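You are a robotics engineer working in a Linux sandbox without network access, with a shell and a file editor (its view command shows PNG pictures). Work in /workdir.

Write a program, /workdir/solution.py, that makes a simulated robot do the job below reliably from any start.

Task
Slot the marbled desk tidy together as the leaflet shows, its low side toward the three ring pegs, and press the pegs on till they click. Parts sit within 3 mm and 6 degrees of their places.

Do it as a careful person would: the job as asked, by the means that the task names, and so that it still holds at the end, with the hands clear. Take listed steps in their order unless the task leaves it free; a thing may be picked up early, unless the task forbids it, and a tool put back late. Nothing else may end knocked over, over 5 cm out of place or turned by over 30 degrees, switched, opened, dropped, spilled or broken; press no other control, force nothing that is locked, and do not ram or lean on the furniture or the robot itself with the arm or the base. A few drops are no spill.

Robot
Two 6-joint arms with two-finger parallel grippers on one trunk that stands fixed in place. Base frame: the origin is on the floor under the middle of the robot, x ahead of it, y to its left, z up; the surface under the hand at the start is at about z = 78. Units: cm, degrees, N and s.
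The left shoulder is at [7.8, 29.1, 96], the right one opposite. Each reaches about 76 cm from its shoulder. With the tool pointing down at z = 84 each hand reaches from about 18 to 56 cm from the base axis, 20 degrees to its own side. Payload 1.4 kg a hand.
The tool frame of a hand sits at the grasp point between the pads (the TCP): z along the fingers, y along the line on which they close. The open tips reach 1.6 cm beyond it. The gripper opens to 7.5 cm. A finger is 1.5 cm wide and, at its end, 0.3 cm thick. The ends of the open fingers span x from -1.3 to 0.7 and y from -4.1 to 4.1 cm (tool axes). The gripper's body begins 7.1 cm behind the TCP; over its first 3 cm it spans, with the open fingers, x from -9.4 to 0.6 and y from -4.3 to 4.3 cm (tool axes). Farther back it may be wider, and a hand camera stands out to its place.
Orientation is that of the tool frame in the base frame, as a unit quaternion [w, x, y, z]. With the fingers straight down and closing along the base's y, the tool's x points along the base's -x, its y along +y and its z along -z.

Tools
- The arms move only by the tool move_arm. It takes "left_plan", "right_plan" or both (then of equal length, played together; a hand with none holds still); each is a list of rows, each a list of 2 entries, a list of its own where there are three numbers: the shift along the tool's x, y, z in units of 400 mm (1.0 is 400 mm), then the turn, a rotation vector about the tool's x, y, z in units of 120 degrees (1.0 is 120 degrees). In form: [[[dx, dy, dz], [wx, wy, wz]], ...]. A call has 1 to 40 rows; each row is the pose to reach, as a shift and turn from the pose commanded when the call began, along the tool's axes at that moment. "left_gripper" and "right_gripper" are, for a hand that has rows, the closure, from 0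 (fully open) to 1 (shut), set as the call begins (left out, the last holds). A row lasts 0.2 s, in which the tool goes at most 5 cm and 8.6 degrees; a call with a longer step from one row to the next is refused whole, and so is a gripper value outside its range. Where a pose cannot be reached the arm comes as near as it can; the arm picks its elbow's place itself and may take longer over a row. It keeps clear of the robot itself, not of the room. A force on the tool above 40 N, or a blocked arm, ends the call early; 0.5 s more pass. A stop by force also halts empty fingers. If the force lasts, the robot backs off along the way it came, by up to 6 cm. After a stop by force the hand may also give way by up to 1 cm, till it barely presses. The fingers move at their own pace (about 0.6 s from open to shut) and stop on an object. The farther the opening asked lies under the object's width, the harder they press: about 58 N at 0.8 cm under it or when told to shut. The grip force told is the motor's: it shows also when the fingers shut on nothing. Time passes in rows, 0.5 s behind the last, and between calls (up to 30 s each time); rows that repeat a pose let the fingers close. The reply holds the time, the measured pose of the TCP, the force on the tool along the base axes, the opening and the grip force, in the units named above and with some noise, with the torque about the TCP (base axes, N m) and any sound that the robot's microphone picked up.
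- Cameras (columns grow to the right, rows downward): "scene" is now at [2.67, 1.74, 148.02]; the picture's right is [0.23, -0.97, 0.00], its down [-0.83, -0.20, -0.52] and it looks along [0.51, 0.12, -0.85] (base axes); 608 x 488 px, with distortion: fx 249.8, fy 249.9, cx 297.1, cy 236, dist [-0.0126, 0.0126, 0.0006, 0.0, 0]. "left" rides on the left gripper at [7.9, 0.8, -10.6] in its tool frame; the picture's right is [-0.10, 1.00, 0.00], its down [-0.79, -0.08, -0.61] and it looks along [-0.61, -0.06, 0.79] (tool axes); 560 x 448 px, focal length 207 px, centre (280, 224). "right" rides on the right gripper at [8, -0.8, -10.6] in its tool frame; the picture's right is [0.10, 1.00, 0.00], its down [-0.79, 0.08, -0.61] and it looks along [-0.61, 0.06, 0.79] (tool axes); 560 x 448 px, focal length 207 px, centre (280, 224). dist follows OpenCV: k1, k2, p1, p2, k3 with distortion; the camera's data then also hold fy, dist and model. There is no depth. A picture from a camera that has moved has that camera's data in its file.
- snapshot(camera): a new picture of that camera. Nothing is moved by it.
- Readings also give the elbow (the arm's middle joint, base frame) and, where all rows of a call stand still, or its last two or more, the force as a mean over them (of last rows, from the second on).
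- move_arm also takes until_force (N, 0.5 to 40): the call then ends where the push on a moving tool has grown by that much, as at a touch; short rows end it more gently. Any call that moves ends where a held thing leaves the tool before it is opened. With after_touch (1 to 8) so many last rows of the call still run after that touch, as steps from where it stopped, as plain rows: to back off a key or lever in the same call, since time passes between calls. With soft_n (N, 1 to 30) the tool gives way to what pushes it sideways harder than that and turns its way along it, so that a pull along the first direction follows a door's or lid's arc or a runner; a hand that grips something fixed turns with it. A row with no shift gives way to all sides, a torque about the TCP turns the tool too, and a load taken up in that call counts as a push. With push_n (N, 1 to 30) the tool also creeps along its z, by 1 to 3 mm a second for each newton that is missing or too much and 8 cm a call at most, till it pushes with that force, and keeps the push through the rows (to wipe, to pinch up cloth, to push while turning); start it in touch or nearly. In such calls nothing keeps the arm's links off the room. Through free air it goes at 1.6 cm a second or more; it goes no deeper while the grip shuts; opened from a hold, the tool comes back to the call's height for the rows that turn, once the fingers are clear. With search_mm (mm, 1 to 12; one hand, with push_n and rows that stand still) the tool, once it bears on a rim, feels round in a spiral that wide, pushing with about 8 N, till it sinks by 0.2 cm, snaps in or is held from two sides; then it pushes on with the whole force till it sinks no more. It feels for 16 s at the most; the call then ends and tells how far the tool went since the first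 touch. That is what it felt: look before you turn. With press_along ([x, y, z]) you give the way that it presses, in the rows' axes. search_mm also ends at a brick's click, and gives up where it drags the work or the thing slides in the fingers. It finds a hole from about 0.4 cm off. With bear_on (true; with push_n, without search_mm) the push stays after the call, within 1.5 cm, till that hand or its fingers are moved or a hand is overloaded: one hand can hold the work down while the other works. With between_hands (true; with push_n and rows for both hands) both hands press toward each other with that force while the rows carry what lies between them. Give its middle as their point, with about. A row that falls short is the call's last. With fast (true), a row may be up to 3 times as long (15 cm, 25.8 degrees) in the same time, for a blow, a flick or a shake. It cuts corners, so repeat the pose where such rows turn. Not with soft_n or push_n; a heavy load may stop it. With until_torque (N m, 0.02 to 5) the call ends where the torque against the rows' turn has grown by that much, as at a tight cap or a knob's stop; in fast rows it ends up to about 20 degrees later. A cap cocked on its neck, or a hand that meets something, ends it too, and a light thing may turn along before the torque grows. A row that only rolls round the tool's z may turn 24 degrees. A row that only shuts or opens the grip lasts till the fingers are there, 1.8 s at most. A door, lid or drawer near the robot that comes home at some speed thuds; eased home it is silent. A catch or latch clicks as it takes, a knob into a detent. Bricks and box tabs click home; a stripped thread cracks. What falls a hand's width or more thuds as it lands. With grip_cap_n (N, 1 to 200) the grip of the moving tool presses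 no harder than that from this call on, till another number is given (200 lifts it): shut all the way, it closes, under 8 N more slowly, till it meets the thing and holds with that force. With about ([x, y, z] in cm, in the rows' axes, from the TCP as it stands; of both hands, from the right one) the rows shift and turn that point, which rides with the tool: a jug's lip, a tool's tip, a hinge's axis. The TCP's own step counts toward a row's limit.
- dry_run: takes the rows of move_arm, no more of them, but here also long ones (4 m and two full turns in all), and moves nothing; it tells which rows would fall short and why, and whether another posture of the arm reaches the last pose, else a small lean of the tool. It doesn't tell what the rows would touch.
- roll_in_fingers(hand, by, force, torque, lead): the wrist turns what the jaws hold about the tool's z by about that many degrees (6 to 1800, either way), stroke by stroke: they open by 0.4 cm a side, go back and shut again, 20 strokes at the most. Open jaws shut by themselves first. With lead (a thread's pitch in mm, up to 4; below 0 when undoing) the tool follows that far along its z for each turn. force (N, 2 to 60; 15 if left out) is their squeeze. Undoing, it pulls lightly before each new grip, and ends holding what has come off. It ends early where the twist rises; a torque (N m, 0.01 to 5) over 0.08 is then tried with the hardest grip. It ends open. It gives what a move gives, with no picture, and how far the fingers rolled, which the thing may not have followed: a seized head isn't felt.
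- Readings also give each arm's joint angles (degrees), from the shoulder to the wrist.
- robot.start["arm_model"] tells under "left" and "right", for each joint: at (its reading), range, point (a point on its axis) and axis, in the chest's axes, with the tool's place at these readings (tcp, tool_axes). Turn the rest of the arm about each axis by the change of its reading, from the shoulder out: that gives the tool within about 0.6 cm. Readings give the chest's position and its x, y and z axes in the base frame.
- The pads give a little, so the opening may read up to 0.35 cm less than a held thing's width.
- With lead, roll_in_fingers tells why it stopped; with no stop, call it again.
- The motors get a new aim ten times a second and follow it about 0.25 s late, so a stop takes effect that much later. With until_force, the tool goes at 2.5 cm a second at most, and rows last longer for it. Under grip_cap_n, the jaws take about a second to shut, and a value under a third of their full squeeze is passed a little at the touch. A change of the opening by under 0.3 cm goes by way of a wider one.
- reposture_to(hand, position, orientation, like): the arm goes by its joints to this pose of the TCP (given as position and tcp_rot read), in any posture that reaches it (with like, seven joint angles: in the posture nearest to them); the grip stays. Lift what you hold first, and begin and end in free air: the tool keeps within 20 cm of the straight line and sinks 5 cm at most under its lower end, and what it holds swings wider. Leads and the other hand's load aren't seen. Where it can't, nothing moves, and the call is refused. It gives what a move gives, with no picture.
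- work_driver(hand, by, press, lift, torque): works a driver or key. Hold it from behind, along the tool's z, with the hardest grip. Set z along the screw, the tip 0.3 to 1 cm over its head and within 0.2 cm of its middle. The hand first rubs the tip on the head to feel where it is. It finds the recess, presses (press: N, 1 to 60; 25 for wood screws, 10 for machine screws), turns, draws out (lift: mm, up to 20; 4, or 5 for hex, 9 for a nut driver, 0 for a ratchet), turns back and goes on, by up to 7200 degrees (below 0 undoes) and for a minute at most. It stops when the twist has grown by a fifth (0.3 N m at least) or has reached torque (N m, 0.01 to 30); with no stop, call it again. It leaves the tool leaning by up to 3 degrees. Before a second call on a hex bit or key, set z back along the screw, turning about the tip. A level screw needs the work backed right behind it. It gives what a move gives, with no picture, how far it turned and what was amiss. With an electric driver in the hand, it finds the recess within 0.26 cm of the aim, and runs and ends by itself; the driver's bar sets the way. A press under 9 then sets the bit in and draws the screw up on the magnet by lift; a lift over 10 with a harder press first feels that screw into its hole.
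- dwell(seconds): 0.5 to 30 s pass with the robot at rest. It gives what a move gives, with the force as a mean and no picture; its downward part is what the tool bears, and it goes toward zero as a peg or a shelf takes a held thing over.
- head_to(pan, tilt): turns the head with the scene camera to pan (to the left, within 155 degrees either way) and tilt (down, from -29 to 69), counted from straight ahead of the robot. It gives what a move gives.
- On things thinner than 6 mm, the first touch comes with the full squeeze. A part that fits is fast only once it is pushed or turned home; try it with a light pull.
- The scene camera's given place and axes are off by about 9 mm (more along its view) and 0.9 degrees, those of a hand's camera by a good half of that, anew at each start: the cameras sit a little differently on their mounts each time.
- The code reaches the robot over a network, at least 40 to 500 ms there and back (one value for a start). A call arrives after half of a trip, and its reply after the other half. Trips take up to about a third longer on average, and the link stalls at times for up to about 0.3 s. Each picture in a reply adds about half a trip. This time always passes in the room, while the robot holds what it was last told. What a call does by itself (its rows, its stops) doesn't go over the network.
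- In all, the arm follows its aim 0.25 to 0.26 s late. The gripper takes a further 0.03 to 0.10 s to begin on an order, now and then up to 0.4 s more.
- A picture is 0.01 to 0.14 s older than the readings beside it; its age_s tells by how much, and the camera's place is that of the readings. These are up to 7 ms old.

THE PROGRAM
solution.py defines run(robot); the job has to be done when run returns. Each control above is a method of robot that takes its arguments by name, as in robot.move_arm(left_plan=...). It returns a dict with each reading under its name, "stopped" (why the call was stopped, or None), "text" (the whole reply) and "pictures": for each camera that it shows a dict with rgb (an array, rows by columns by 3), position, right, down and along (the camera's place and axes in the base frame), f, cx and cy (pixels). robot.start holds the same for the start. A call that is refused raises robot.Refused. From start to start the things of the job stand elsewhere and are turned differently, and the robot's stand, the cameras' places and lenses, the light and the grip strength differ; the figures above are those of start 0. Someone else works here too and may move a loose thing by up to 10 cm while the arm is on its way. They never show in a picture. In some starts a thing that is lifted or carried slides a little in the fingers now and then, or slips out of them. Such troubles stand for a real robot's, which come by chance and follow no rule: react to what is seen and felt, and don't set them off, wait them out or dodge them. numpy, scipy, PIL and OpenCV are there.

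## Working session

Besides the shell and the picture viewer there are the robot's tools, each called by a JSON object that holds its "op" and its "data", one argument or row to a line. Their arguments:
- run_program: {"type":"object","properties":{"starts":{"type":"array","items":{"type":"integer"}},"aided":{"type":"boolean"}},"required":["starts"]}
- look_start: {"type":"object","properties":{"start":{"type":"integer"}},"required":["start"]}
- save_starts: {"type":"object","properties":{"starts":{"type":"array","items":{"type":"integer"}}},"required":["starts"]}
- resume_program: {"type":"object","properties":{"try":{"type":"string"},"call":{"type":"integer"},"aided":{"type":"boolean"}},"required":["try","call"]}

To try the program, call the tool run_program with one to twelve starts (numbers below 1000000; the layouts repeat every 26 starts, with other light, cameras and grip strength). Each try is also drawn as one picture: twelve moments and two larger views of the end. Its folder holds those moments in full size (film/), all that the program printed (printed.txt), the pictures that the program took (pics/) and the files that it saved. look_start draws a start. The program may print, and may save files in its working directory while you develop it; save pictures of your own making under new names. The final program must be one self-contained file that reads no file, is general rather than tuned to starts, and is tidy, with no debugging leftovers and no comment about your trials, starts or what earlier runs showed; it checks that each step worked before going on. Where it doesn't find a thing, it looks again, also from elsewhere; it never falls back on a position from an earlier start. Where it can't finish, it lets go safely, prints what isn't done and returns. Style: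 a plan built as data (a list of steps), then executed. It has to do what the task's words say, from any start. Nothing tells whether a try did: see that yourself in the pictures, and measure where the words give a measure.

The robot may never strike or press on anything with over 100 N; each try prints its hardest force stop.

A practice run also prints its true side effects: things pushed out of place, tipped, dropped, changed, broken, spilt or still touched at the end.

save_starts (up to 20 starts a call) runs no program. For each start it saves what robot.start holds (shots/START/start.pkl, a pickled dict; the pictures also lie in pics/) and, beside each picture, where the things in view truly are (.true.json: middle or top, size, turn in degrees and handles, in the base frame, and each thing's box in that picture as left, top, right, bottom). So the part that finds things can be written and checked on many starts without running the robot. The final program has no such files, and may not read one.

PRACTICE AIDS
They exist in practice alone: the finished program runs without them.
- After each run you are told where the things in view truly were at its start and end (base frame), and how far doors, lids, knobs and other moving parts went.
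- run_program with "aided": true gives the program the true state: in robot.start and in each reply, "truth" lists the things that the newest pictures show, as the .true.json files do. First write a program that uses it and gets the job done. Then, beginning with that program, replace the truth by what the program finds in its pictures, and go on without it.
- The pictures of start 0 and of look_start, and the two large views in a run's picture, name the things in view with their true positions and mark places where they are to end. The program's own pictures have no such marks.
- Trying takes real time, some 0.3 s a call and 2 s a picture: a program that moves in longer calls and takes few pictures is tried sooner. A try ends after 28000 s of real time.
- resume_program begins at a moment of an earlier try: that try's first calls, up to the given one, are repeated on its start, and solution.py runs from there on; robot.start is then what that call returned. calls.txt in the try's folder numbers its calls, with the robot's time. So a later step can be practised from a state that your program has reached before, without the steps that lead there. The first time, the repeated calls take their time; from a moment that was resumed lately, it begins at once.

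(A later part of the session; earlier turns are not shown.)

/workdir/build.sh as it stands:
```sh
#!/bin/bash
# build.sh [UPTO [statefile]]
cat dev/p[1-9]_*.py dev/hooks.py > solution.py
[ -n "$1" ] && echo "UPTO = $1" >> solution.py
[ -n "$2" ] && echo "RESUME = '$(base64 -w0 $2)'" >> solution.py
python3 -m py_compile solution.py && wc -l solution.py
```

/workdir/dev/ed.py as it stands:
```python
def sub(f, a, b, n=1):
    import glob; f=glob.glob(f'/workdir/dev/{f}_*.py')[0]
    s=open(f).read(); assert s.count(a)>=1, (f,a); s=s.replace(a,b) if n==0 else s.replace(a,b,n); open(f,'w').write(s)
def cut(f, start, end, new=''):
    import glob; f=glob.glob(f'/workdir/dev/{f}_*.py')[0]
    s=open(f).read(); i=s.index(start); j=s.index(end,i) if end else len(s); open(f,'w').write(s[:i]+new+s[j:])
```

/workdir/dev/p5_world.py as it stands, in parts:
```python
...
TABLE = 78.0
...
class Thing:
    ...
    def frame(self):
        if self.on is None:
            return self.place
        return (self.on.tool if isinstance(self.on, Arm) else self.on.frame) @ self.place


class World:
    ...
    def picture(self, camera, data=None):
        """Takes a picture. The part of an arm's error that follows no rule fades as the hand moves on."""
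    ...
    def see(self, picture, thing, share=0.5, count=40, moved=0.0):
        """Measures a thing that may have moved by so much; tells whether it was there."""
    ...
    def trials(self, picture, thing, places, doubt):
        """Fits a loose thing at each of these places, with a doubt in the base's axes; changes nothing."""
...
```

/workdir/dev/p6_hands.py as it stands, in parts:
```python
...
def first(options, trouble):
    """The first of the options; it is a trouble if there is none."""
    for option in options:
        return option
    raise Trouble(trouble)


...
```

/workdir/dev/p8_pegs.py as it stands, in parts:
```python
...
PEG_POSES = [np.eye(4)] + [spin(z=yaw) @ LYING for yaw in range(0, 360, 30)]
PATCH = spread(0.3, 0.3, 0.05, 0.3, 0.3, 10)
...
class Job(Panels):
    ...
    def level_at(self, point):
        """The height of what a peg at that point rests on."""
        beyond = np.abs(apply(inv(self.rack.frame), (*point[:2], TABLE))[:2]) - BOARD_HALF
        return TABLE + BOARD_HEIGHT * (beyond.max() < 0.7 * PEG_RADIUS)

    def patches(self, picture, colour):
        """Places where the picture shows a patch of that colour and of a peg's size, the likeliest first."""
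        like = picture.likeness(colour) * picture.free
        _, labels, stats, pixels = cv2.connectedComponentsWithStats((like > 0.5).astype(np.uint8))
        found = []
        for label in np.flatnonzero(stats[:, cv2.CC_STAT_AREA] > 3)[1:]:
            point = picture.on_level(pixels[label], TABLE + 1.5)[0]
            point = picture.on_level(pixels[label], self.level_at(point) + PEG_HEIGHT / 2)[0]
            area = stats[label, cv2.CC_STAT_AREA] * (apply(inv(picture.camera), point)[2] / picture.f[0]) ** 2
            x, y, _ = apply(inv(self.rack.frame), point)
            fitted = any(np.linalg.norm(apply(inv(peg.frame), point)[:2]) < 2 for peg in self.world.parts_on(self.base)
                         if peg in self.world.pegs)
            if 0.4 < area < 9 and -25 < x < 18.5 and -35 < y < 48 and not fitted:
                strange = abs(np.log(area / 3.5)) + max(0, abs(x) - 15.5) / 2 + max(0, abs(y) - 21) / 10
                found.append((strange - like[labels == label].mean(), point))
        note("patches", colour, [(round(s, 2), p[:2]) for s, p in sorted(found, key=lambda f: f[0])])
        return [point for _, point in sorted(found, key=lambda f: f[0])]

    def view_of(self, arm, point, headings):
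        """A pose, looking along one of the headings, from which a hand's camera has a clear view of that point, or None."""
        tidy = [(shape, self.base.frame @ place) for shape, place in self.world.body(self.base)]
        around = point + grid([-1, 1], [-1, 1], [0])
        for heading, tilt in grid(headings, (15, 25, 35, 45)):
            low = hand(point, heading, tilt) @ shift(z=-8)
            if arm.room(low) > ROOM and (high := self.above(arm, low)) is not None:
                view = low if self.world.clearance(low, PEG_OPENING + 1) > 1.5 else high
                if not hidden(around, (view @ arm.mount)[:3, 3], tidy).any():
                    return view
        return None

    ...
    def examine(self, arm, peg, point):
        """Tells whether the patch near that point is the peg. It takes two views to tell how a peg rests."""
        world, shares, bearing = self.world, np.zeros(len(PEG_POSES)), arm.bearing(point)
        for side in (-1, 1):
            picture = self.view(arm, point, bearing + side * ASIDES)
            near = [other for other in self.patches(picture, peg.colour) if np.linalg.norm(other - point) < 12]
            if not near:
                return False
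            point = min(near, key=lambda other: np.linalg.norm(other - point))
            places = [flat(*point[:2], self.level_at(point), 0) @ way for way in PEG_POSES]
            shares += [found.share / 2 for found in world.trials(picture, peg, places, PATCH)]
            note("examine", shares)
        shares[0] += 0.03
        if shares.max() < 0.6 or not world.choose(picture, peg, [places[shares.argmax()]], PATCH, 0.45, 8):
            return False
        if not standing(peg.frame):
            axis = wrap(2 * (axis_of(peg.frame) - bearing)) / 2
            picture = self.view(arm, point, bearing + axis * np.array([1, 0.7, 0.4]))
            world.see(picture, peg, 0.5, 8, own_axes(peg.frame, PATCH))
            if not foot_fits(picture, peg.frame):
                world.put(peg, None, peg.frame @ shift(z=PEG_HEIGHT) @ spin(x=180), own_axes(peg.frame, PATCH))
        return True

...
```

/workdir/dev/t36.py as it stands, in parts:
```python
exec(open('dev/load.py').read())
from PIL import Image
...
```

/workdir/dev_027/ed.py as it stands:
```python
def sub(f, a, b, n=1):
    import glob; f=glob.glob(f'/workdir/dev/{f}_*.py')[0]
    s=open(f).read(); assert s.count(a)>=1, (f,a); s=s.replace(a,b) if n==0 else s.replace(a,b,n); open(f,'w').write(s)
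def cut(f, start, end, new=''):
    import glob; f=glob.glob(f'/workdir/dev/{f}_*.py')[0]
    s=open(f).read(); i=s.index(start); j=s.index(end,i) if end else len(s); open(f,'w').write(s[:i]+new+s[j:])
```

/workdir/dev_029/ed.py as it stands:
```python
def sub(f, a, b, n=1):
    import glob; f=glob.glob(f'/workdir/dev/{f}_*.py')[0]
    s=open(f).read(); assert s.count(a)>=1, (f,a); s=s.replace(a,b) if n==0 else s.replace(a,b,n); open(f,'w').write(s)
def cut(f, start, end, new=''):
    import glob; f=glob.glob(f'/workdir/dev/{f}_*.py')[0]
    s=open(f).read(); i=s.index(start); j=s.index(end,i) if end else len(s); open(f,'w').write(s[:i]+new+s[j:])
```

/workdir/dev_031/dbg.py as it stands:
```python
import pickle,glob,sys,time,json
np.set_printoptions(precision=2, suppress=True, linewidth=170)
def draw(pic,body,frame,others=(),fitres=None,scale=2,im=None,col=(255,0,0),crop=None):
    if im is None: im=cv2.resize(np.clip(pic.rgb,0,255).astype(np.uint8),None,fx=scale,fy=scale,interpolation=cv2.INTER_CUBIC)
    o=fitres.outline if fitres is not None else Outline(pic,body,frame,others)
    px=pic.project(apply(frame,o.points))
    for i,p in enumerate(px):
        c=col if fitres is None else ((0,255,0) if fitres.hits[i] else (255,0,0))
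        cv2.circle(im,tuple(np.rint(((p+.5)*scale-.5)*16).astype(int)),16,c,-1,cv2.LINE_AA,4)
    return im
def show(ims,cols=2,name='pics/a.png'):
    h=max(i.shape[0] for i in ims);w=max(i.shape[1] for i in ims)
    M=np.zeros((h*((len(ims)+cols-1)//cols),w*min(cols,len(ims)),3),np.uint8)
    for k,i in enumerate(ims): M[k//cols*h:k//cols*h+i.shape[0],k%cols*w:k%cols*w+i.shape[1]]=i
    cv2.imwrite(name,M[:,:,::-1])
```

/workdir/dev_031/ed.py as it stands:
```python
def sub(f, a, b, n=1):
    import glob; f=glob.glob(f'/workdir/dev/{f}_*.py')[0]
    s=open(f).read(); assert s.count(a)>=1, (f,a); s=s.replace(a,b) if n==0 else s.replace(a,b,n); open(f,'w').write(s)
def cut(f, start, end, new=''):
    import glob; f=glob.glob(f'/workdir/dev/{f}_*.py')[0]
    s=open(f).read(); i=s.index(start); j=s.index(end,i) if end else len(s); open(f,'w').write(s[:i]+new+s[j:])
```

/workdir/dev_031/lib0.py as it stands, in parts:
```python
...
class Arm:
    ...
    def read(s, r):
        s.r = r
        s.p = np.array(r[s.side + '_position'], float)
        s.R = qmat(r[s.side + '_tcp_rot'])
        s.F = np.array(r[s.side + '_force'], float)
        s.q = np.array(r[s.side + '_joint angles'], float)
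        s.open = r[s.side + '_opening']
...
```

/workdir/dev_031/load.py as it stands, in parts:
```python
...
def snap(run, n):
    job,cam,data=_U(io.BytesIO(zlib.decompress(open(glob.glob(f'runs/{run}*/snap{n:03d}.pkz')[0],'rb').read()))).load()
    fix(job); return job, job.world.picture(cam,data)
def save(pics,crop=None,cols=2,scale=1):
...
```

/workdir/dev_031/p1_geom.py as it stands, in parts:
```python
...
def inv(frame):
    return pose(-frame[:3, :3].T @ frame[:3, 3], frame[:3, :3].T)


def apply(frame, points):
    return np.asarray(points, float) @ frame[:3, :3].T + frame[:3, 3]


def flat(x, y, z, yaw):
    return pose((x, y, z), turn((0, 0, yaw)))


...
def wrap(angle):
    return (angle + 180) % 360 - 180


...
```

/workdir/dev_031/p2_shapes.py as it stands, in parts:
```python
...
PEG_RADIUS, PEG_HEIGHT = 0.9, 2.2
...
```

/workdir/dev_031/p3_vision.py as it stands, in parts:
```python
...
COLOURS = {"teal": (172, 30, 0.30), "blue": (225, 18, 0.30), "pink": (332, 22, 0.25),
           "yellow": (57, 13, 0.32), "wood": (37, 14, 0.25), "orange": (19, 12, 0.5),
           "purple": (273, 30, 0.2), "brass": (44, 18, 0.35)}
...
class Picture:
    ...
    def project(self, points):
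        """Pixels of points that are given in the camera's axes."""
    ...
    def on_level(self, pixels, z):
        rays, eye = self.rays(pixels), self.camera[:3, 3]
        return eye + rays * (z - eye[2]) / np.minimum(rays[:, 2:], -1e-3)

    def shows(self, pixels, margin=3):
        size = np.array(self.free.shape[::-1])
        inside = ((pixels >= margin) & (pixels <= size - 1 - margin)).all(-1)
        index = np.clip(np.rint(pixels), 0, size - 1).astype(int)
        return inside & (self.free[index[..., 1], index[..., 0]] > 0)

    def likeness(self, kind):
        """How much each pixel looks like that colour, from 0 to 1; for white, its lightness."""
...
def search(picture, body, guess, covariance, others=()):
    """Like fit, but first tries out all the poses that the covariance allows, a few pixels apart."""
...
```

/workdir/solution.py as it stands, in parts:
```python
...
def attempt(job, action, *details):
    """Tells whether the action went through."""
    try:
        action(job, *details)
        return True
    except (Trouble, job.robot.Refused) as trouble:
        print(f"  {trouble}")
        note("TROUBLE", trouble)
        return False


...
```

View /workdir/pics/a.png

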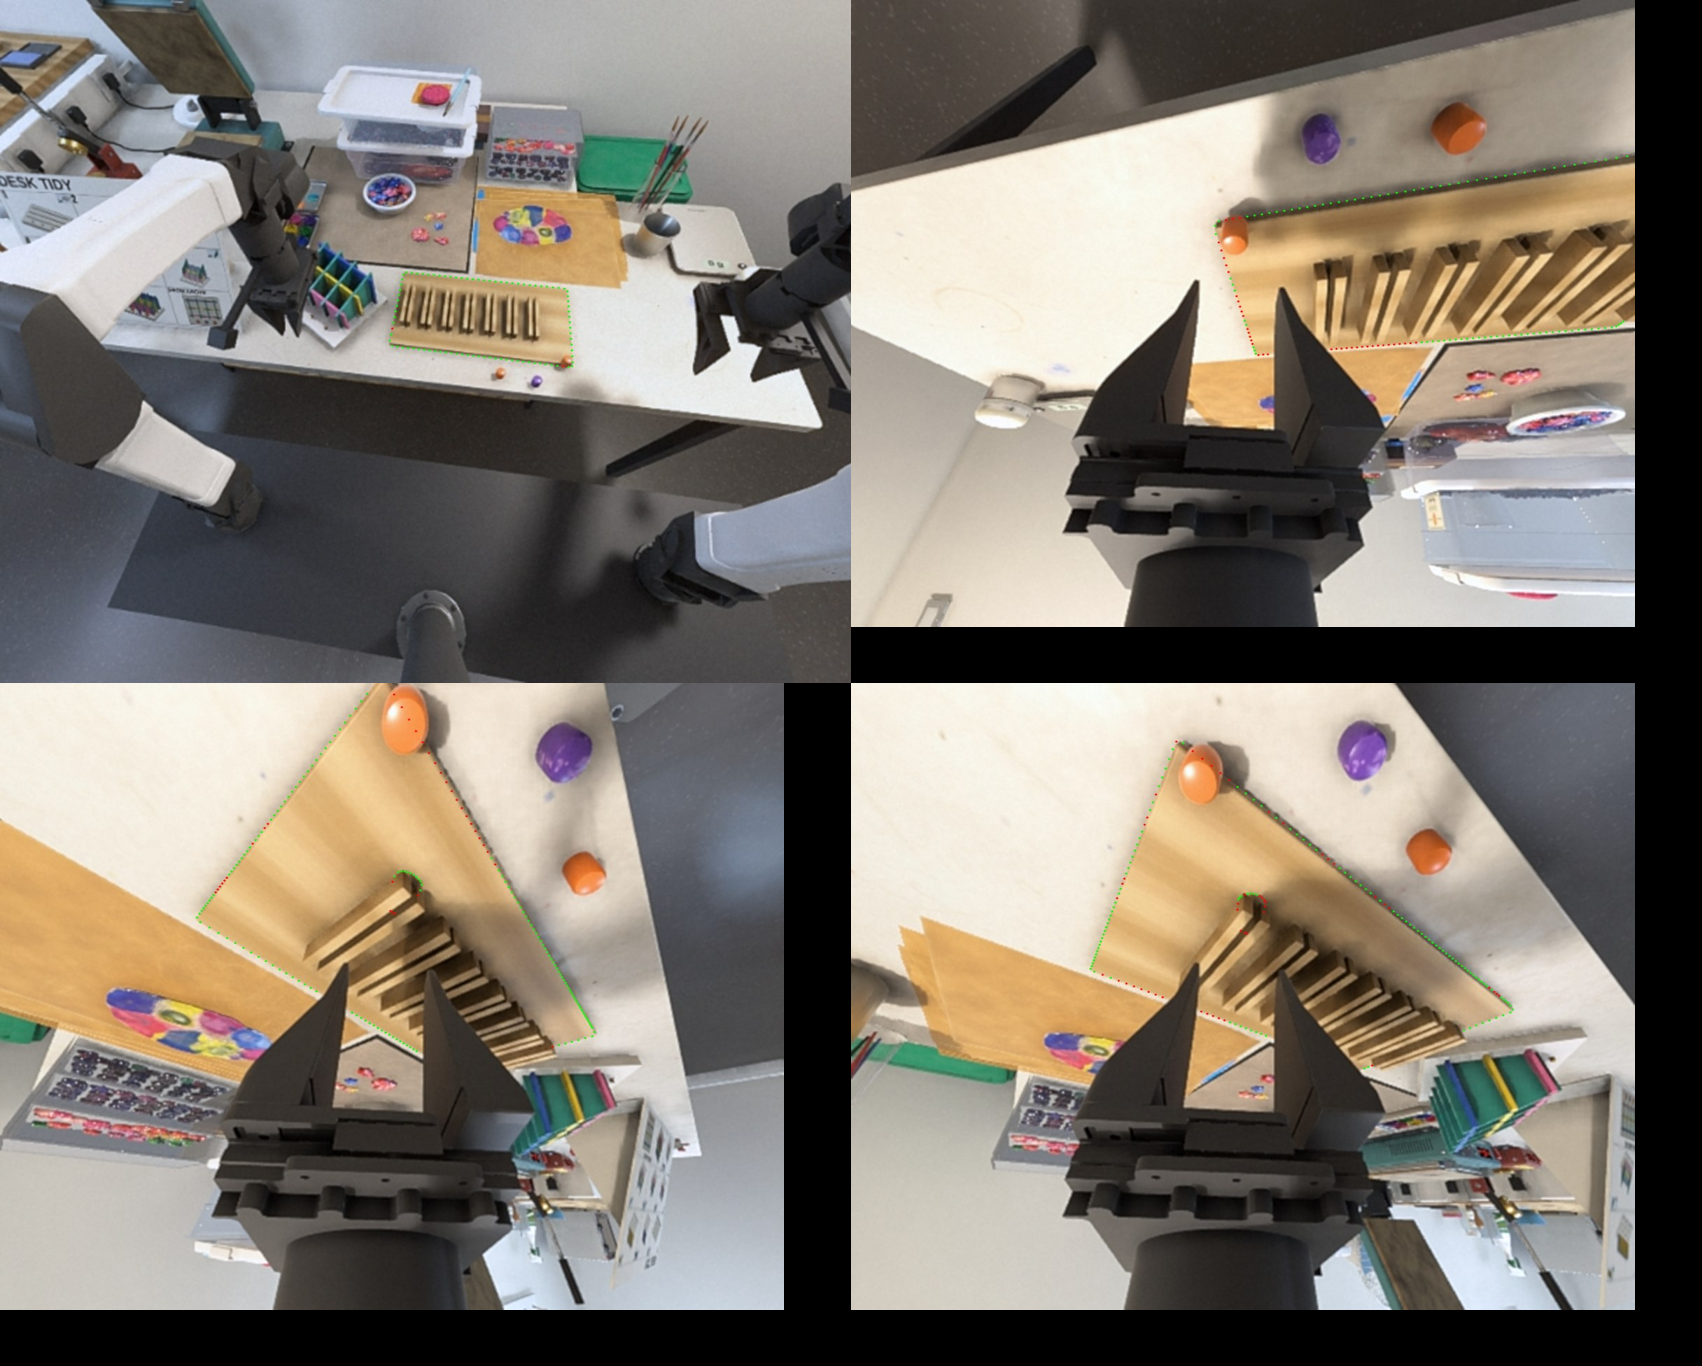

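```bash
cd /workdir; cat > dev/t37.py <<'E'
exec(open('dev/load.py').read())
from PIL import Image
ims=[]
for n in (307,311,321):
    job,p=snap('034_start155',n); w=job.world; w.see(p,w.rack)
    px=p.project(apply(inv(p.camera),[(39.0,-22.1,80)]))[0].astype(int); print(px)
    y0,x0=max(px[1]-40,0),px[0]-40
    print(p.hsv[px[1]-8:px[1]+9:4,px[0]-8:px[0]+9:4].transpose(2,0,1).reshape(3,-1))
    like=p.likeness('orange')
    ims.append(np.hstack([np.clip(p.rgb,0,255)[y0:y0+130,x0:x0+200],np.repeat(like[y0:y0+130,x0:x0+200,None],3,2)*255]).astype(np.uint8))
Image.fromarray(np.vstack(ims)).resize((1000,975)).save('pics/a.png')
E
python3 dev/t37.py
```

```text
    see right rack 0.71 91 [ 0.1  -0.15 -0.31 -0.31  0.49 -0.14]
[275 169]
[[20.23 20.45 21.31 22.29 25.42 21.12 21.   22.07 22.87 25.66 19.68 22.95 23.49 23.37 27.35 28.98 26.55 24.64 23.93 27.67 26.8  26.27 24.87 24.21 31.05]
 [ 0.67  0.72  0.73  0.73  0.57  0.74  0.76  0.76  0.76  0.61  0.57  0.45  0.71  0.8   0.62  0.32  0.43  0.7   0.76  0.62  0.56  0.62  0.68  0.74  0.47]
 [ 0.69  0.61  0.59  0.58  0.58  0.75  0.67  0.63  0.61  0.59  0.83  0.94  0.88  0.67  0.64  0.98  0.97  0.98  0.94  0.7   0.96  0.98  0.98  0.94  0.9 ]]
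    see right rack 0.82 136 [-0.04  0.13 -0.07 -0.11  0.14 -0.14]
[287  32]
[[41.58 29.96 25.74 26.04 25.81 27.2  26.52 25.92 25.72 25.55 26.24 26.3  25.97 25.81 25.82 25.99 26.   25.93 25.66 25.55 26.03 25.95 25.82 25.5  25.33]
 [ 0.13  0.31  0.55  0.65  0.68  0.43  0.49  0.6   0.66  0.69  0.57  0.6   0.64  0.67  0.69  0.63  0.65  0.67  0.68  0.69  0.66  0.67  0.68  0.68  0.68]
 [ 0.98  0.98  0.98  0.98  0.98  0.98  0.98  0.98  0.98  0.98  0.98  0.98  0.98  0.98  0.98  0.98  0.98  0.98  0.98  0.98  0.98  0.98  0.98  0.98  0.98]]
    see right rack 0.80 102 [ 0.07 -0.07 -0.03 -0.1   0.12 -0.15]
[275 170]
[[20.41 20.64 21.28 22.24 27.02 21.11 21.28 21.91 22.46 27.35 20.21 22.89 23.56 23.31 29.7  28.44 25.64 24.79 24.35 30.35 26.27 25.72 24.96 24.95 32.  ]
 [ 0.69  0.72  0.72  0.72  0.53  0.75  0.76  0.76  0.76  0.57  0.5   0.5   0.72  0.8   0.53  0.28  0.47  0.69  0.73  0.51  0.56  0.61  0.68  0.7   0.44]
 [ 0.64  0.6   0.6   0.6   0.57  0.72  0.64  0.62  0.6   0.59  0.84  0.91  0.84  0.63  0.73  0.98  0.97  0.97  0.91  0.79  0.97  0.98  0.97  0.93  0.88]]
```

View /workdir/pics/a.png

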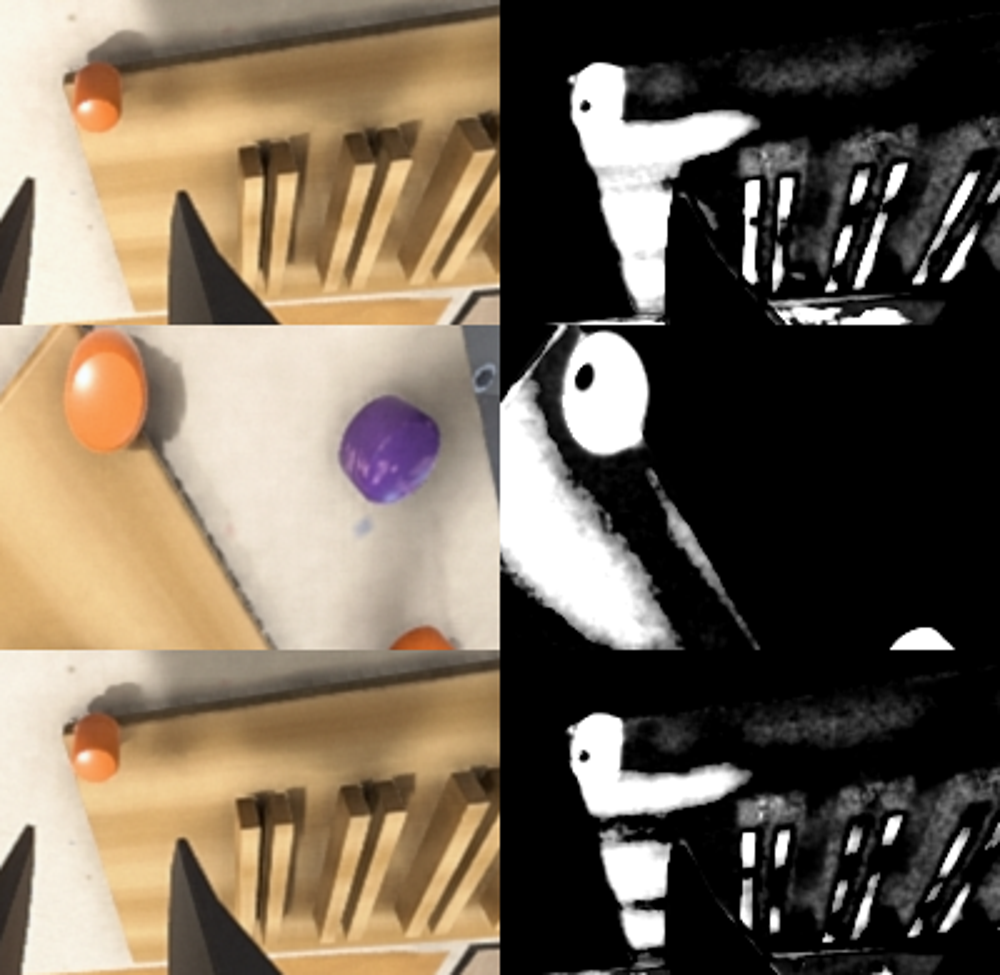

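```bash
cd /workdir; cat > dev/t38.py <<'E'
exec(open('dev/load.py').read())
import re
def note(*a): pass
def new_patches(self, picture, colour):
    found, beyond = [], wrap(picture.hsv[..., 0] - COLOURS[colour][0])
    for limit in (5, 9, 14, 45):      # lit wood may pass for orange, but is yellower
        like = picture.likeness(colour) * picture.free * (beyond < limit)
        _, labels, stats, pixels = cv2.connectedComponentsWithStats((like > 0.5).astype(np.uint8))
        for label in np.flatnonzero(stats[:, cv2.CC_STAT_AREA] > 3)[1:]:
            point = picture.on_level(pixels[label], TABLE + 1.5)[0]
            point = picture.on_level(pixels[label], self.level_at(point) + PEG_HEIGHT / 2)[0]
            area = stats[label, cv2.CC_STAT_AREA] * (apply(inv(picture.camera), point)[2] / picture.f[0]) ** 2
            x, y, _ = apply(inv(self.rack.frame), point)
            if 0.4 < area < 9 and -25 < x < 18.5 and -35 < y < 48:
                inside = labels == label
                strange = abs(np.log(area / AREA)) + max(0, abs(x) - 15.5) / 2 + max(0, abs(y) - 21) / 10
                found.append((strange - like[inside].mean() + max(0, beyond[inside].mean() - 5) / 8, point))
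    taken = [peg.frame[:3, 3] + (0, 0, 1) for peg in self.world.pegs if peg.on is self.base]
    points = []
    for _, point in sorted(found, key=lambda f: f[0]):
        if all(np.linalg.norm((point - other)[:2]) > 2 for other in taken + points):
            points.append(point)
    return points
AREA=float(sys.argv[2]) if len(sys.argv)>2 else 3.5
rows=[]
for run in sorted(glob.glob(sys.argv[1])):
    try: L=open(run+'/log.txt').read().split('\n')
    except: continue
    views=[]
    for l in L:
        if ' patches ' in l and int(l.split()[0]) not in views: views.append(int(l.split()[0]))
        if 'gripped' in l or '=====' in l: views=[]
        m=re.search(r"choose \w+ (\w+) peg \[\('([\d.]+)', \d+\)\] \[([^\]]*)\]",l)
        if m and float(m.group(2))>=0.8:
            t=np.array(m.group(3).split(),float)
            if min(abs(t[2]-78),abs(t[2]-78.9))>0.01: continue
            for n in views[-3:]:
                try: job,p=snap(run[5:],n)
                except Exception as e: continue
                job.world.see(p,job.rack)
                if not p.shows(p.project(apply(inv(p.camera),[t+(0,0,1)])),8)[0]: continue
                out=[]
                for f in (Job.patches,new_patches):
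                    pts=f(job,p,m.group(1)); d=[np.linalg.norm((q-t)[:2]) for q in pts] or [99]
                    out+=[min(d),int(np.argmin(d)),len(pts)]
                rows.append([p.name=='scene']+out)
                if max(out[0],out[3])>1.0 or max(out[1],out[4])>1: print(run[5:],n,p.name,m.group(1),np.array(out),flush=True)
            views=[]
R=np.array(rows,float)
for s in (0,1):
    a=R[R[:,0]==s]; print('scene' if s else 'hand',len(a),'old',np.percentile(a[:,1],[50,90]).round(2),(a[:,1]>1.5).sum(),a[:,3].mean().round(1),'new',np.percentile(a[:,4],[50,90]).round(2),(a[:,4]>1.5).sum(),a[:,6].mean().round(1))
E
time (python3 dev/t38.py 'runs/03[04]_*' > /tmp/a.txt & python3 dev/t38.py 'runs/0[23][81]_*' > /tmp/b.txt; wait); cat /tmp/a.txt /tmp/b.txt
```

```text
030_start108 327 scene purple [6.41 0.   3.   6.41 0.   3.  ]
030_start118 390 scene purple [1.34 0.   5.   1.34 0.   3.  ]
030_start118 393 right purple [1.24 0.   1.   1.22 0.   1.  ]
030_start118 397 right purple [1.1  0.   1.   1.02 0.   1.  ]
030_start123 309 left orange [1.04 1.   4.   1.04 1.   4.  ]
030_start123 313 left orange [1.1  0.   2.   1.12 1.   2.  ]
030_start128 471 scene orange [1.1 0.  1.  0.9 0.  1. ]
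030_start128 474 right orange [1.03 0.   1.   0.99 0.   1.  ]
030_start128 478 right orange [1.1  0.   1.   0.97 0.   1.  ]
034_start154 464 scene orange [1.16 0.   1.   0.84 0.   1.  ]
034_start154 467 right orange [1.27 0.   1.   0.89 0.   1.  ]
034_start154 471 right orange [1.1  0.   1.   0.96 0.   1.  ]
034_start163 407 scene orange [2.84 0.   4.   2.84 0.   4.  ]
hand 189 old [0.03 0.28] 0 2.2 new [0.1  0.33] 0 2.2
scene 65 old [0.21 0.6 ] 2 3.3 new [0.21 0.6 ] 2 3.2
028_start102 437 scene orange [1.26 0.   4.   1.03 0.   4.  ]
028_start102 440 right orange [1.04 0.   8.   0.97 0.   6.  ]
028_start102 444 right orange [1.1  0.   5.   0.84 0.   4.  ]
028_start83 389 right orange [1.85 0.   2.   1.78 1.   2.  ]
028_start86 503 scene purple [8.8 0.  4.  8.8 0.  3. ]
028_start86 506 right purple [3.34 0.   1.   3.35 0.   1.  ]
028_start95 430 scene orange [4.08 1.   3.   4.08 1.   3.  ]
028_start95 433 right orange [4.05 1.   8.   3.84 1.   7.  ]
031_start149 328 scene orange [1.21 0.   2.   1.21 0.   2.  ]
031_start149 331 left orange [1.27 0.   2.   1.27 0.   3.  ]
031_start149 335 left orange [1.1  0.   2.   1.17 0.   2.  ]
hand 164 old [0.02 0.17] 3 2.5 new [0.08 0.24] 3 2.4
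scene 56 old [0.25 0.48] 2 2.9 new [0.2  0.37] 2 2.9
real	0m32.037s
user	0m58.262s
sys	0m0.950s
```

```bash
cd /workdir; cat > /tmp/e4.py <<'E'
exec(open('dev/ed.py').read())
cut('p8','    def patches(self','    def view_of(','''    def patches(self, picture, colour):
        """Places where the picture shows a patch of that colour and of a peg's size, the likeliest first."""
        found, beyond = [], wrap(picture.hsv[..., 0] - COLOURS[colour][0])
        for limit in (5, 9, 14, 45):      # brightly lit wood may pass for orange, but is yellower
            like = picture.likeness(colour) * picture.free * (beyond < limit)
            _, labels, stats, pixels = cv2.connectedComponentsWithStats((like > 0.5).astype(np.uint8))
            for label in np.flatnonzero(stats[:, cv2.CC_STAT_AREA] > 3)[1:]:
                point = picture.on_level(pixels[label], TABLE + 1.5)[0]
                point = picture.on_level(pixels[label], self.level_at(point) + PEG_HEIGHT / 2)[0]
                area = stats[label, cv2.CC_STAT_AREA] * (apply(inv(picture.camera), point)[2] / picture.f[0]) ** 2
                x, y, _ = apply(inv(self.rack.frame), point)
                if 0.4 < area < 9 and -25 < x < 18.5 and -35 < y < 48:
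                    strange = abs(np.log(area / 4)) + max(0, abs(x) - 15.5) / 2 + max(0, abs(y) - 21) / 10
                    found.append((strange + max(0, beyond[labels == label].mean() - 5) / 8 - like[labels == label].mean(), point))
        fitted, points = [peg.frame[:3, 3] for peg in self.world.pegs if peg.on is self.base], []
        for _, point in sorted(found, key=lambda entry: entry[0]):
            if all(np.linalg.norm((point - other)[:2]) > 2 for other in fitted + points):
                points.append(point)
        note("patches", colour, [p[:2] for p in points[:5]])
        return points

''')
sub('p8','''            point = min(near, key=lambda other: np.linalg.norm(other - point))
            places = [flat(*point[:2], self.level_at(point), 0) @ way for way in PEG_POSES]
            shares += [found.share / 2 for found in world.trials(picture, peg, places, PATCH)]
''','''            patch = min(near, key=lambda other: np.linalg.norm(other - point))
            places = [flat(*patch[:2], self.level_at(patch), 0) @ way for way in PEG_POSES]
            fitting = np.array([found.share for found in world.trials(picture, peg, places, PATCH)])
            shares += fitting / 2
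            if fitting.max() > 0.6:
                point = patch
''')
sub('p8','''        shares[0] += 0.03
''','''        shares[0] += 0.03
''')
E
python3 /tmp/e4.py; cat > dev/t39.py <<'E'
exec(open('dev/load.py').read())
for n in (304,307,311,321,325):
    job,p=snap('034_start155',n); job.world.see(p,job.rack); job.patches(p,'orange')
E
python3 dev/t39.py | grep patches | cut -c1-200; grep -n "patches" dev/t*.py | head
```

```text
    patches orange [array([ 39.09, -22.02]), array([34.97, -9.45]), array([ 60.9, -32.6])]
    patches orange [array([ 38.69, -22.2 ]), array([34.88, -9.53]), array([ 47.9 , -16.41]), array([ 51.24, -10.17]), array([48.12, -6.98])]
    patches orange [array([34.83, -9.64]), array([ 38.74, -22.2 ]), array([ 64.48, -19.46]), array([ 49.83, -16.05]), array([ 59.38, -17.25])]
    patches orange [array([ 38.71, -22.23]), array([34.9 , -9.59]), array([ 51.58, -10.22]), array([ 49.9 , -16.44]), array([52.61, -5.49])]
    patches orange [array([34.85, -9.68]), array([ 38.78, -22.23]), array([ 63.06, -27.32]), array([ 61.11, -23.78]), array([ 64.47, -19.04])]
dev/t19.py:7:    peg=w.pegs[1]; pt=job.patches(pic,'purple')[0]
dev/t33.py:6:    ns=[(int(l.split()[0]),L[i+1]) for i,l in enumerate(L[:-1]) if 'patches orange' in l and 'examine' in L[i+1]]
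dev/t33.py:10:        pts=job.patches(pic,'orange')
dev/t38.py:4:def new_patches(self, picture, colour):
dev/t38.py:31:        if ' patches ' in l and int(l.split()[0]) not in views: views.append(int(l.split()[0]))
dev/t38.py:43:                for f in (Job.patches,new_patches):
dev/t39.py:3:    job,p=snap('034_start155',n); job.world.see(p,job.rack); job.patches(p,'orange')
```

```bash
cd /workdir; python3 - <<'E'
exec(open('dev/ed.py').read())
sub('p9','''    except (Trouble, job.robot.Refused) as trouble:
        print(f"  {trouble}")
        note("TROUBLE", trouble)
''','''    except Exception as trouble:      # whatever went wrong, the hands must still be made safe
        print(f"  {trouble}")
        note("TROUBLE", trouble, "" if isinstance(trouble, (Trouble, job.robot.Refused)) else traceback.format_exc())
''')
E
./build.sh; python3 -c "import ast;ast.parse(open('solution.py').read())"; python3 -m pyflakes solution.py 2>&1 | head
```

```text
2122 solution.py
python3.13: No module named pyflakes
```

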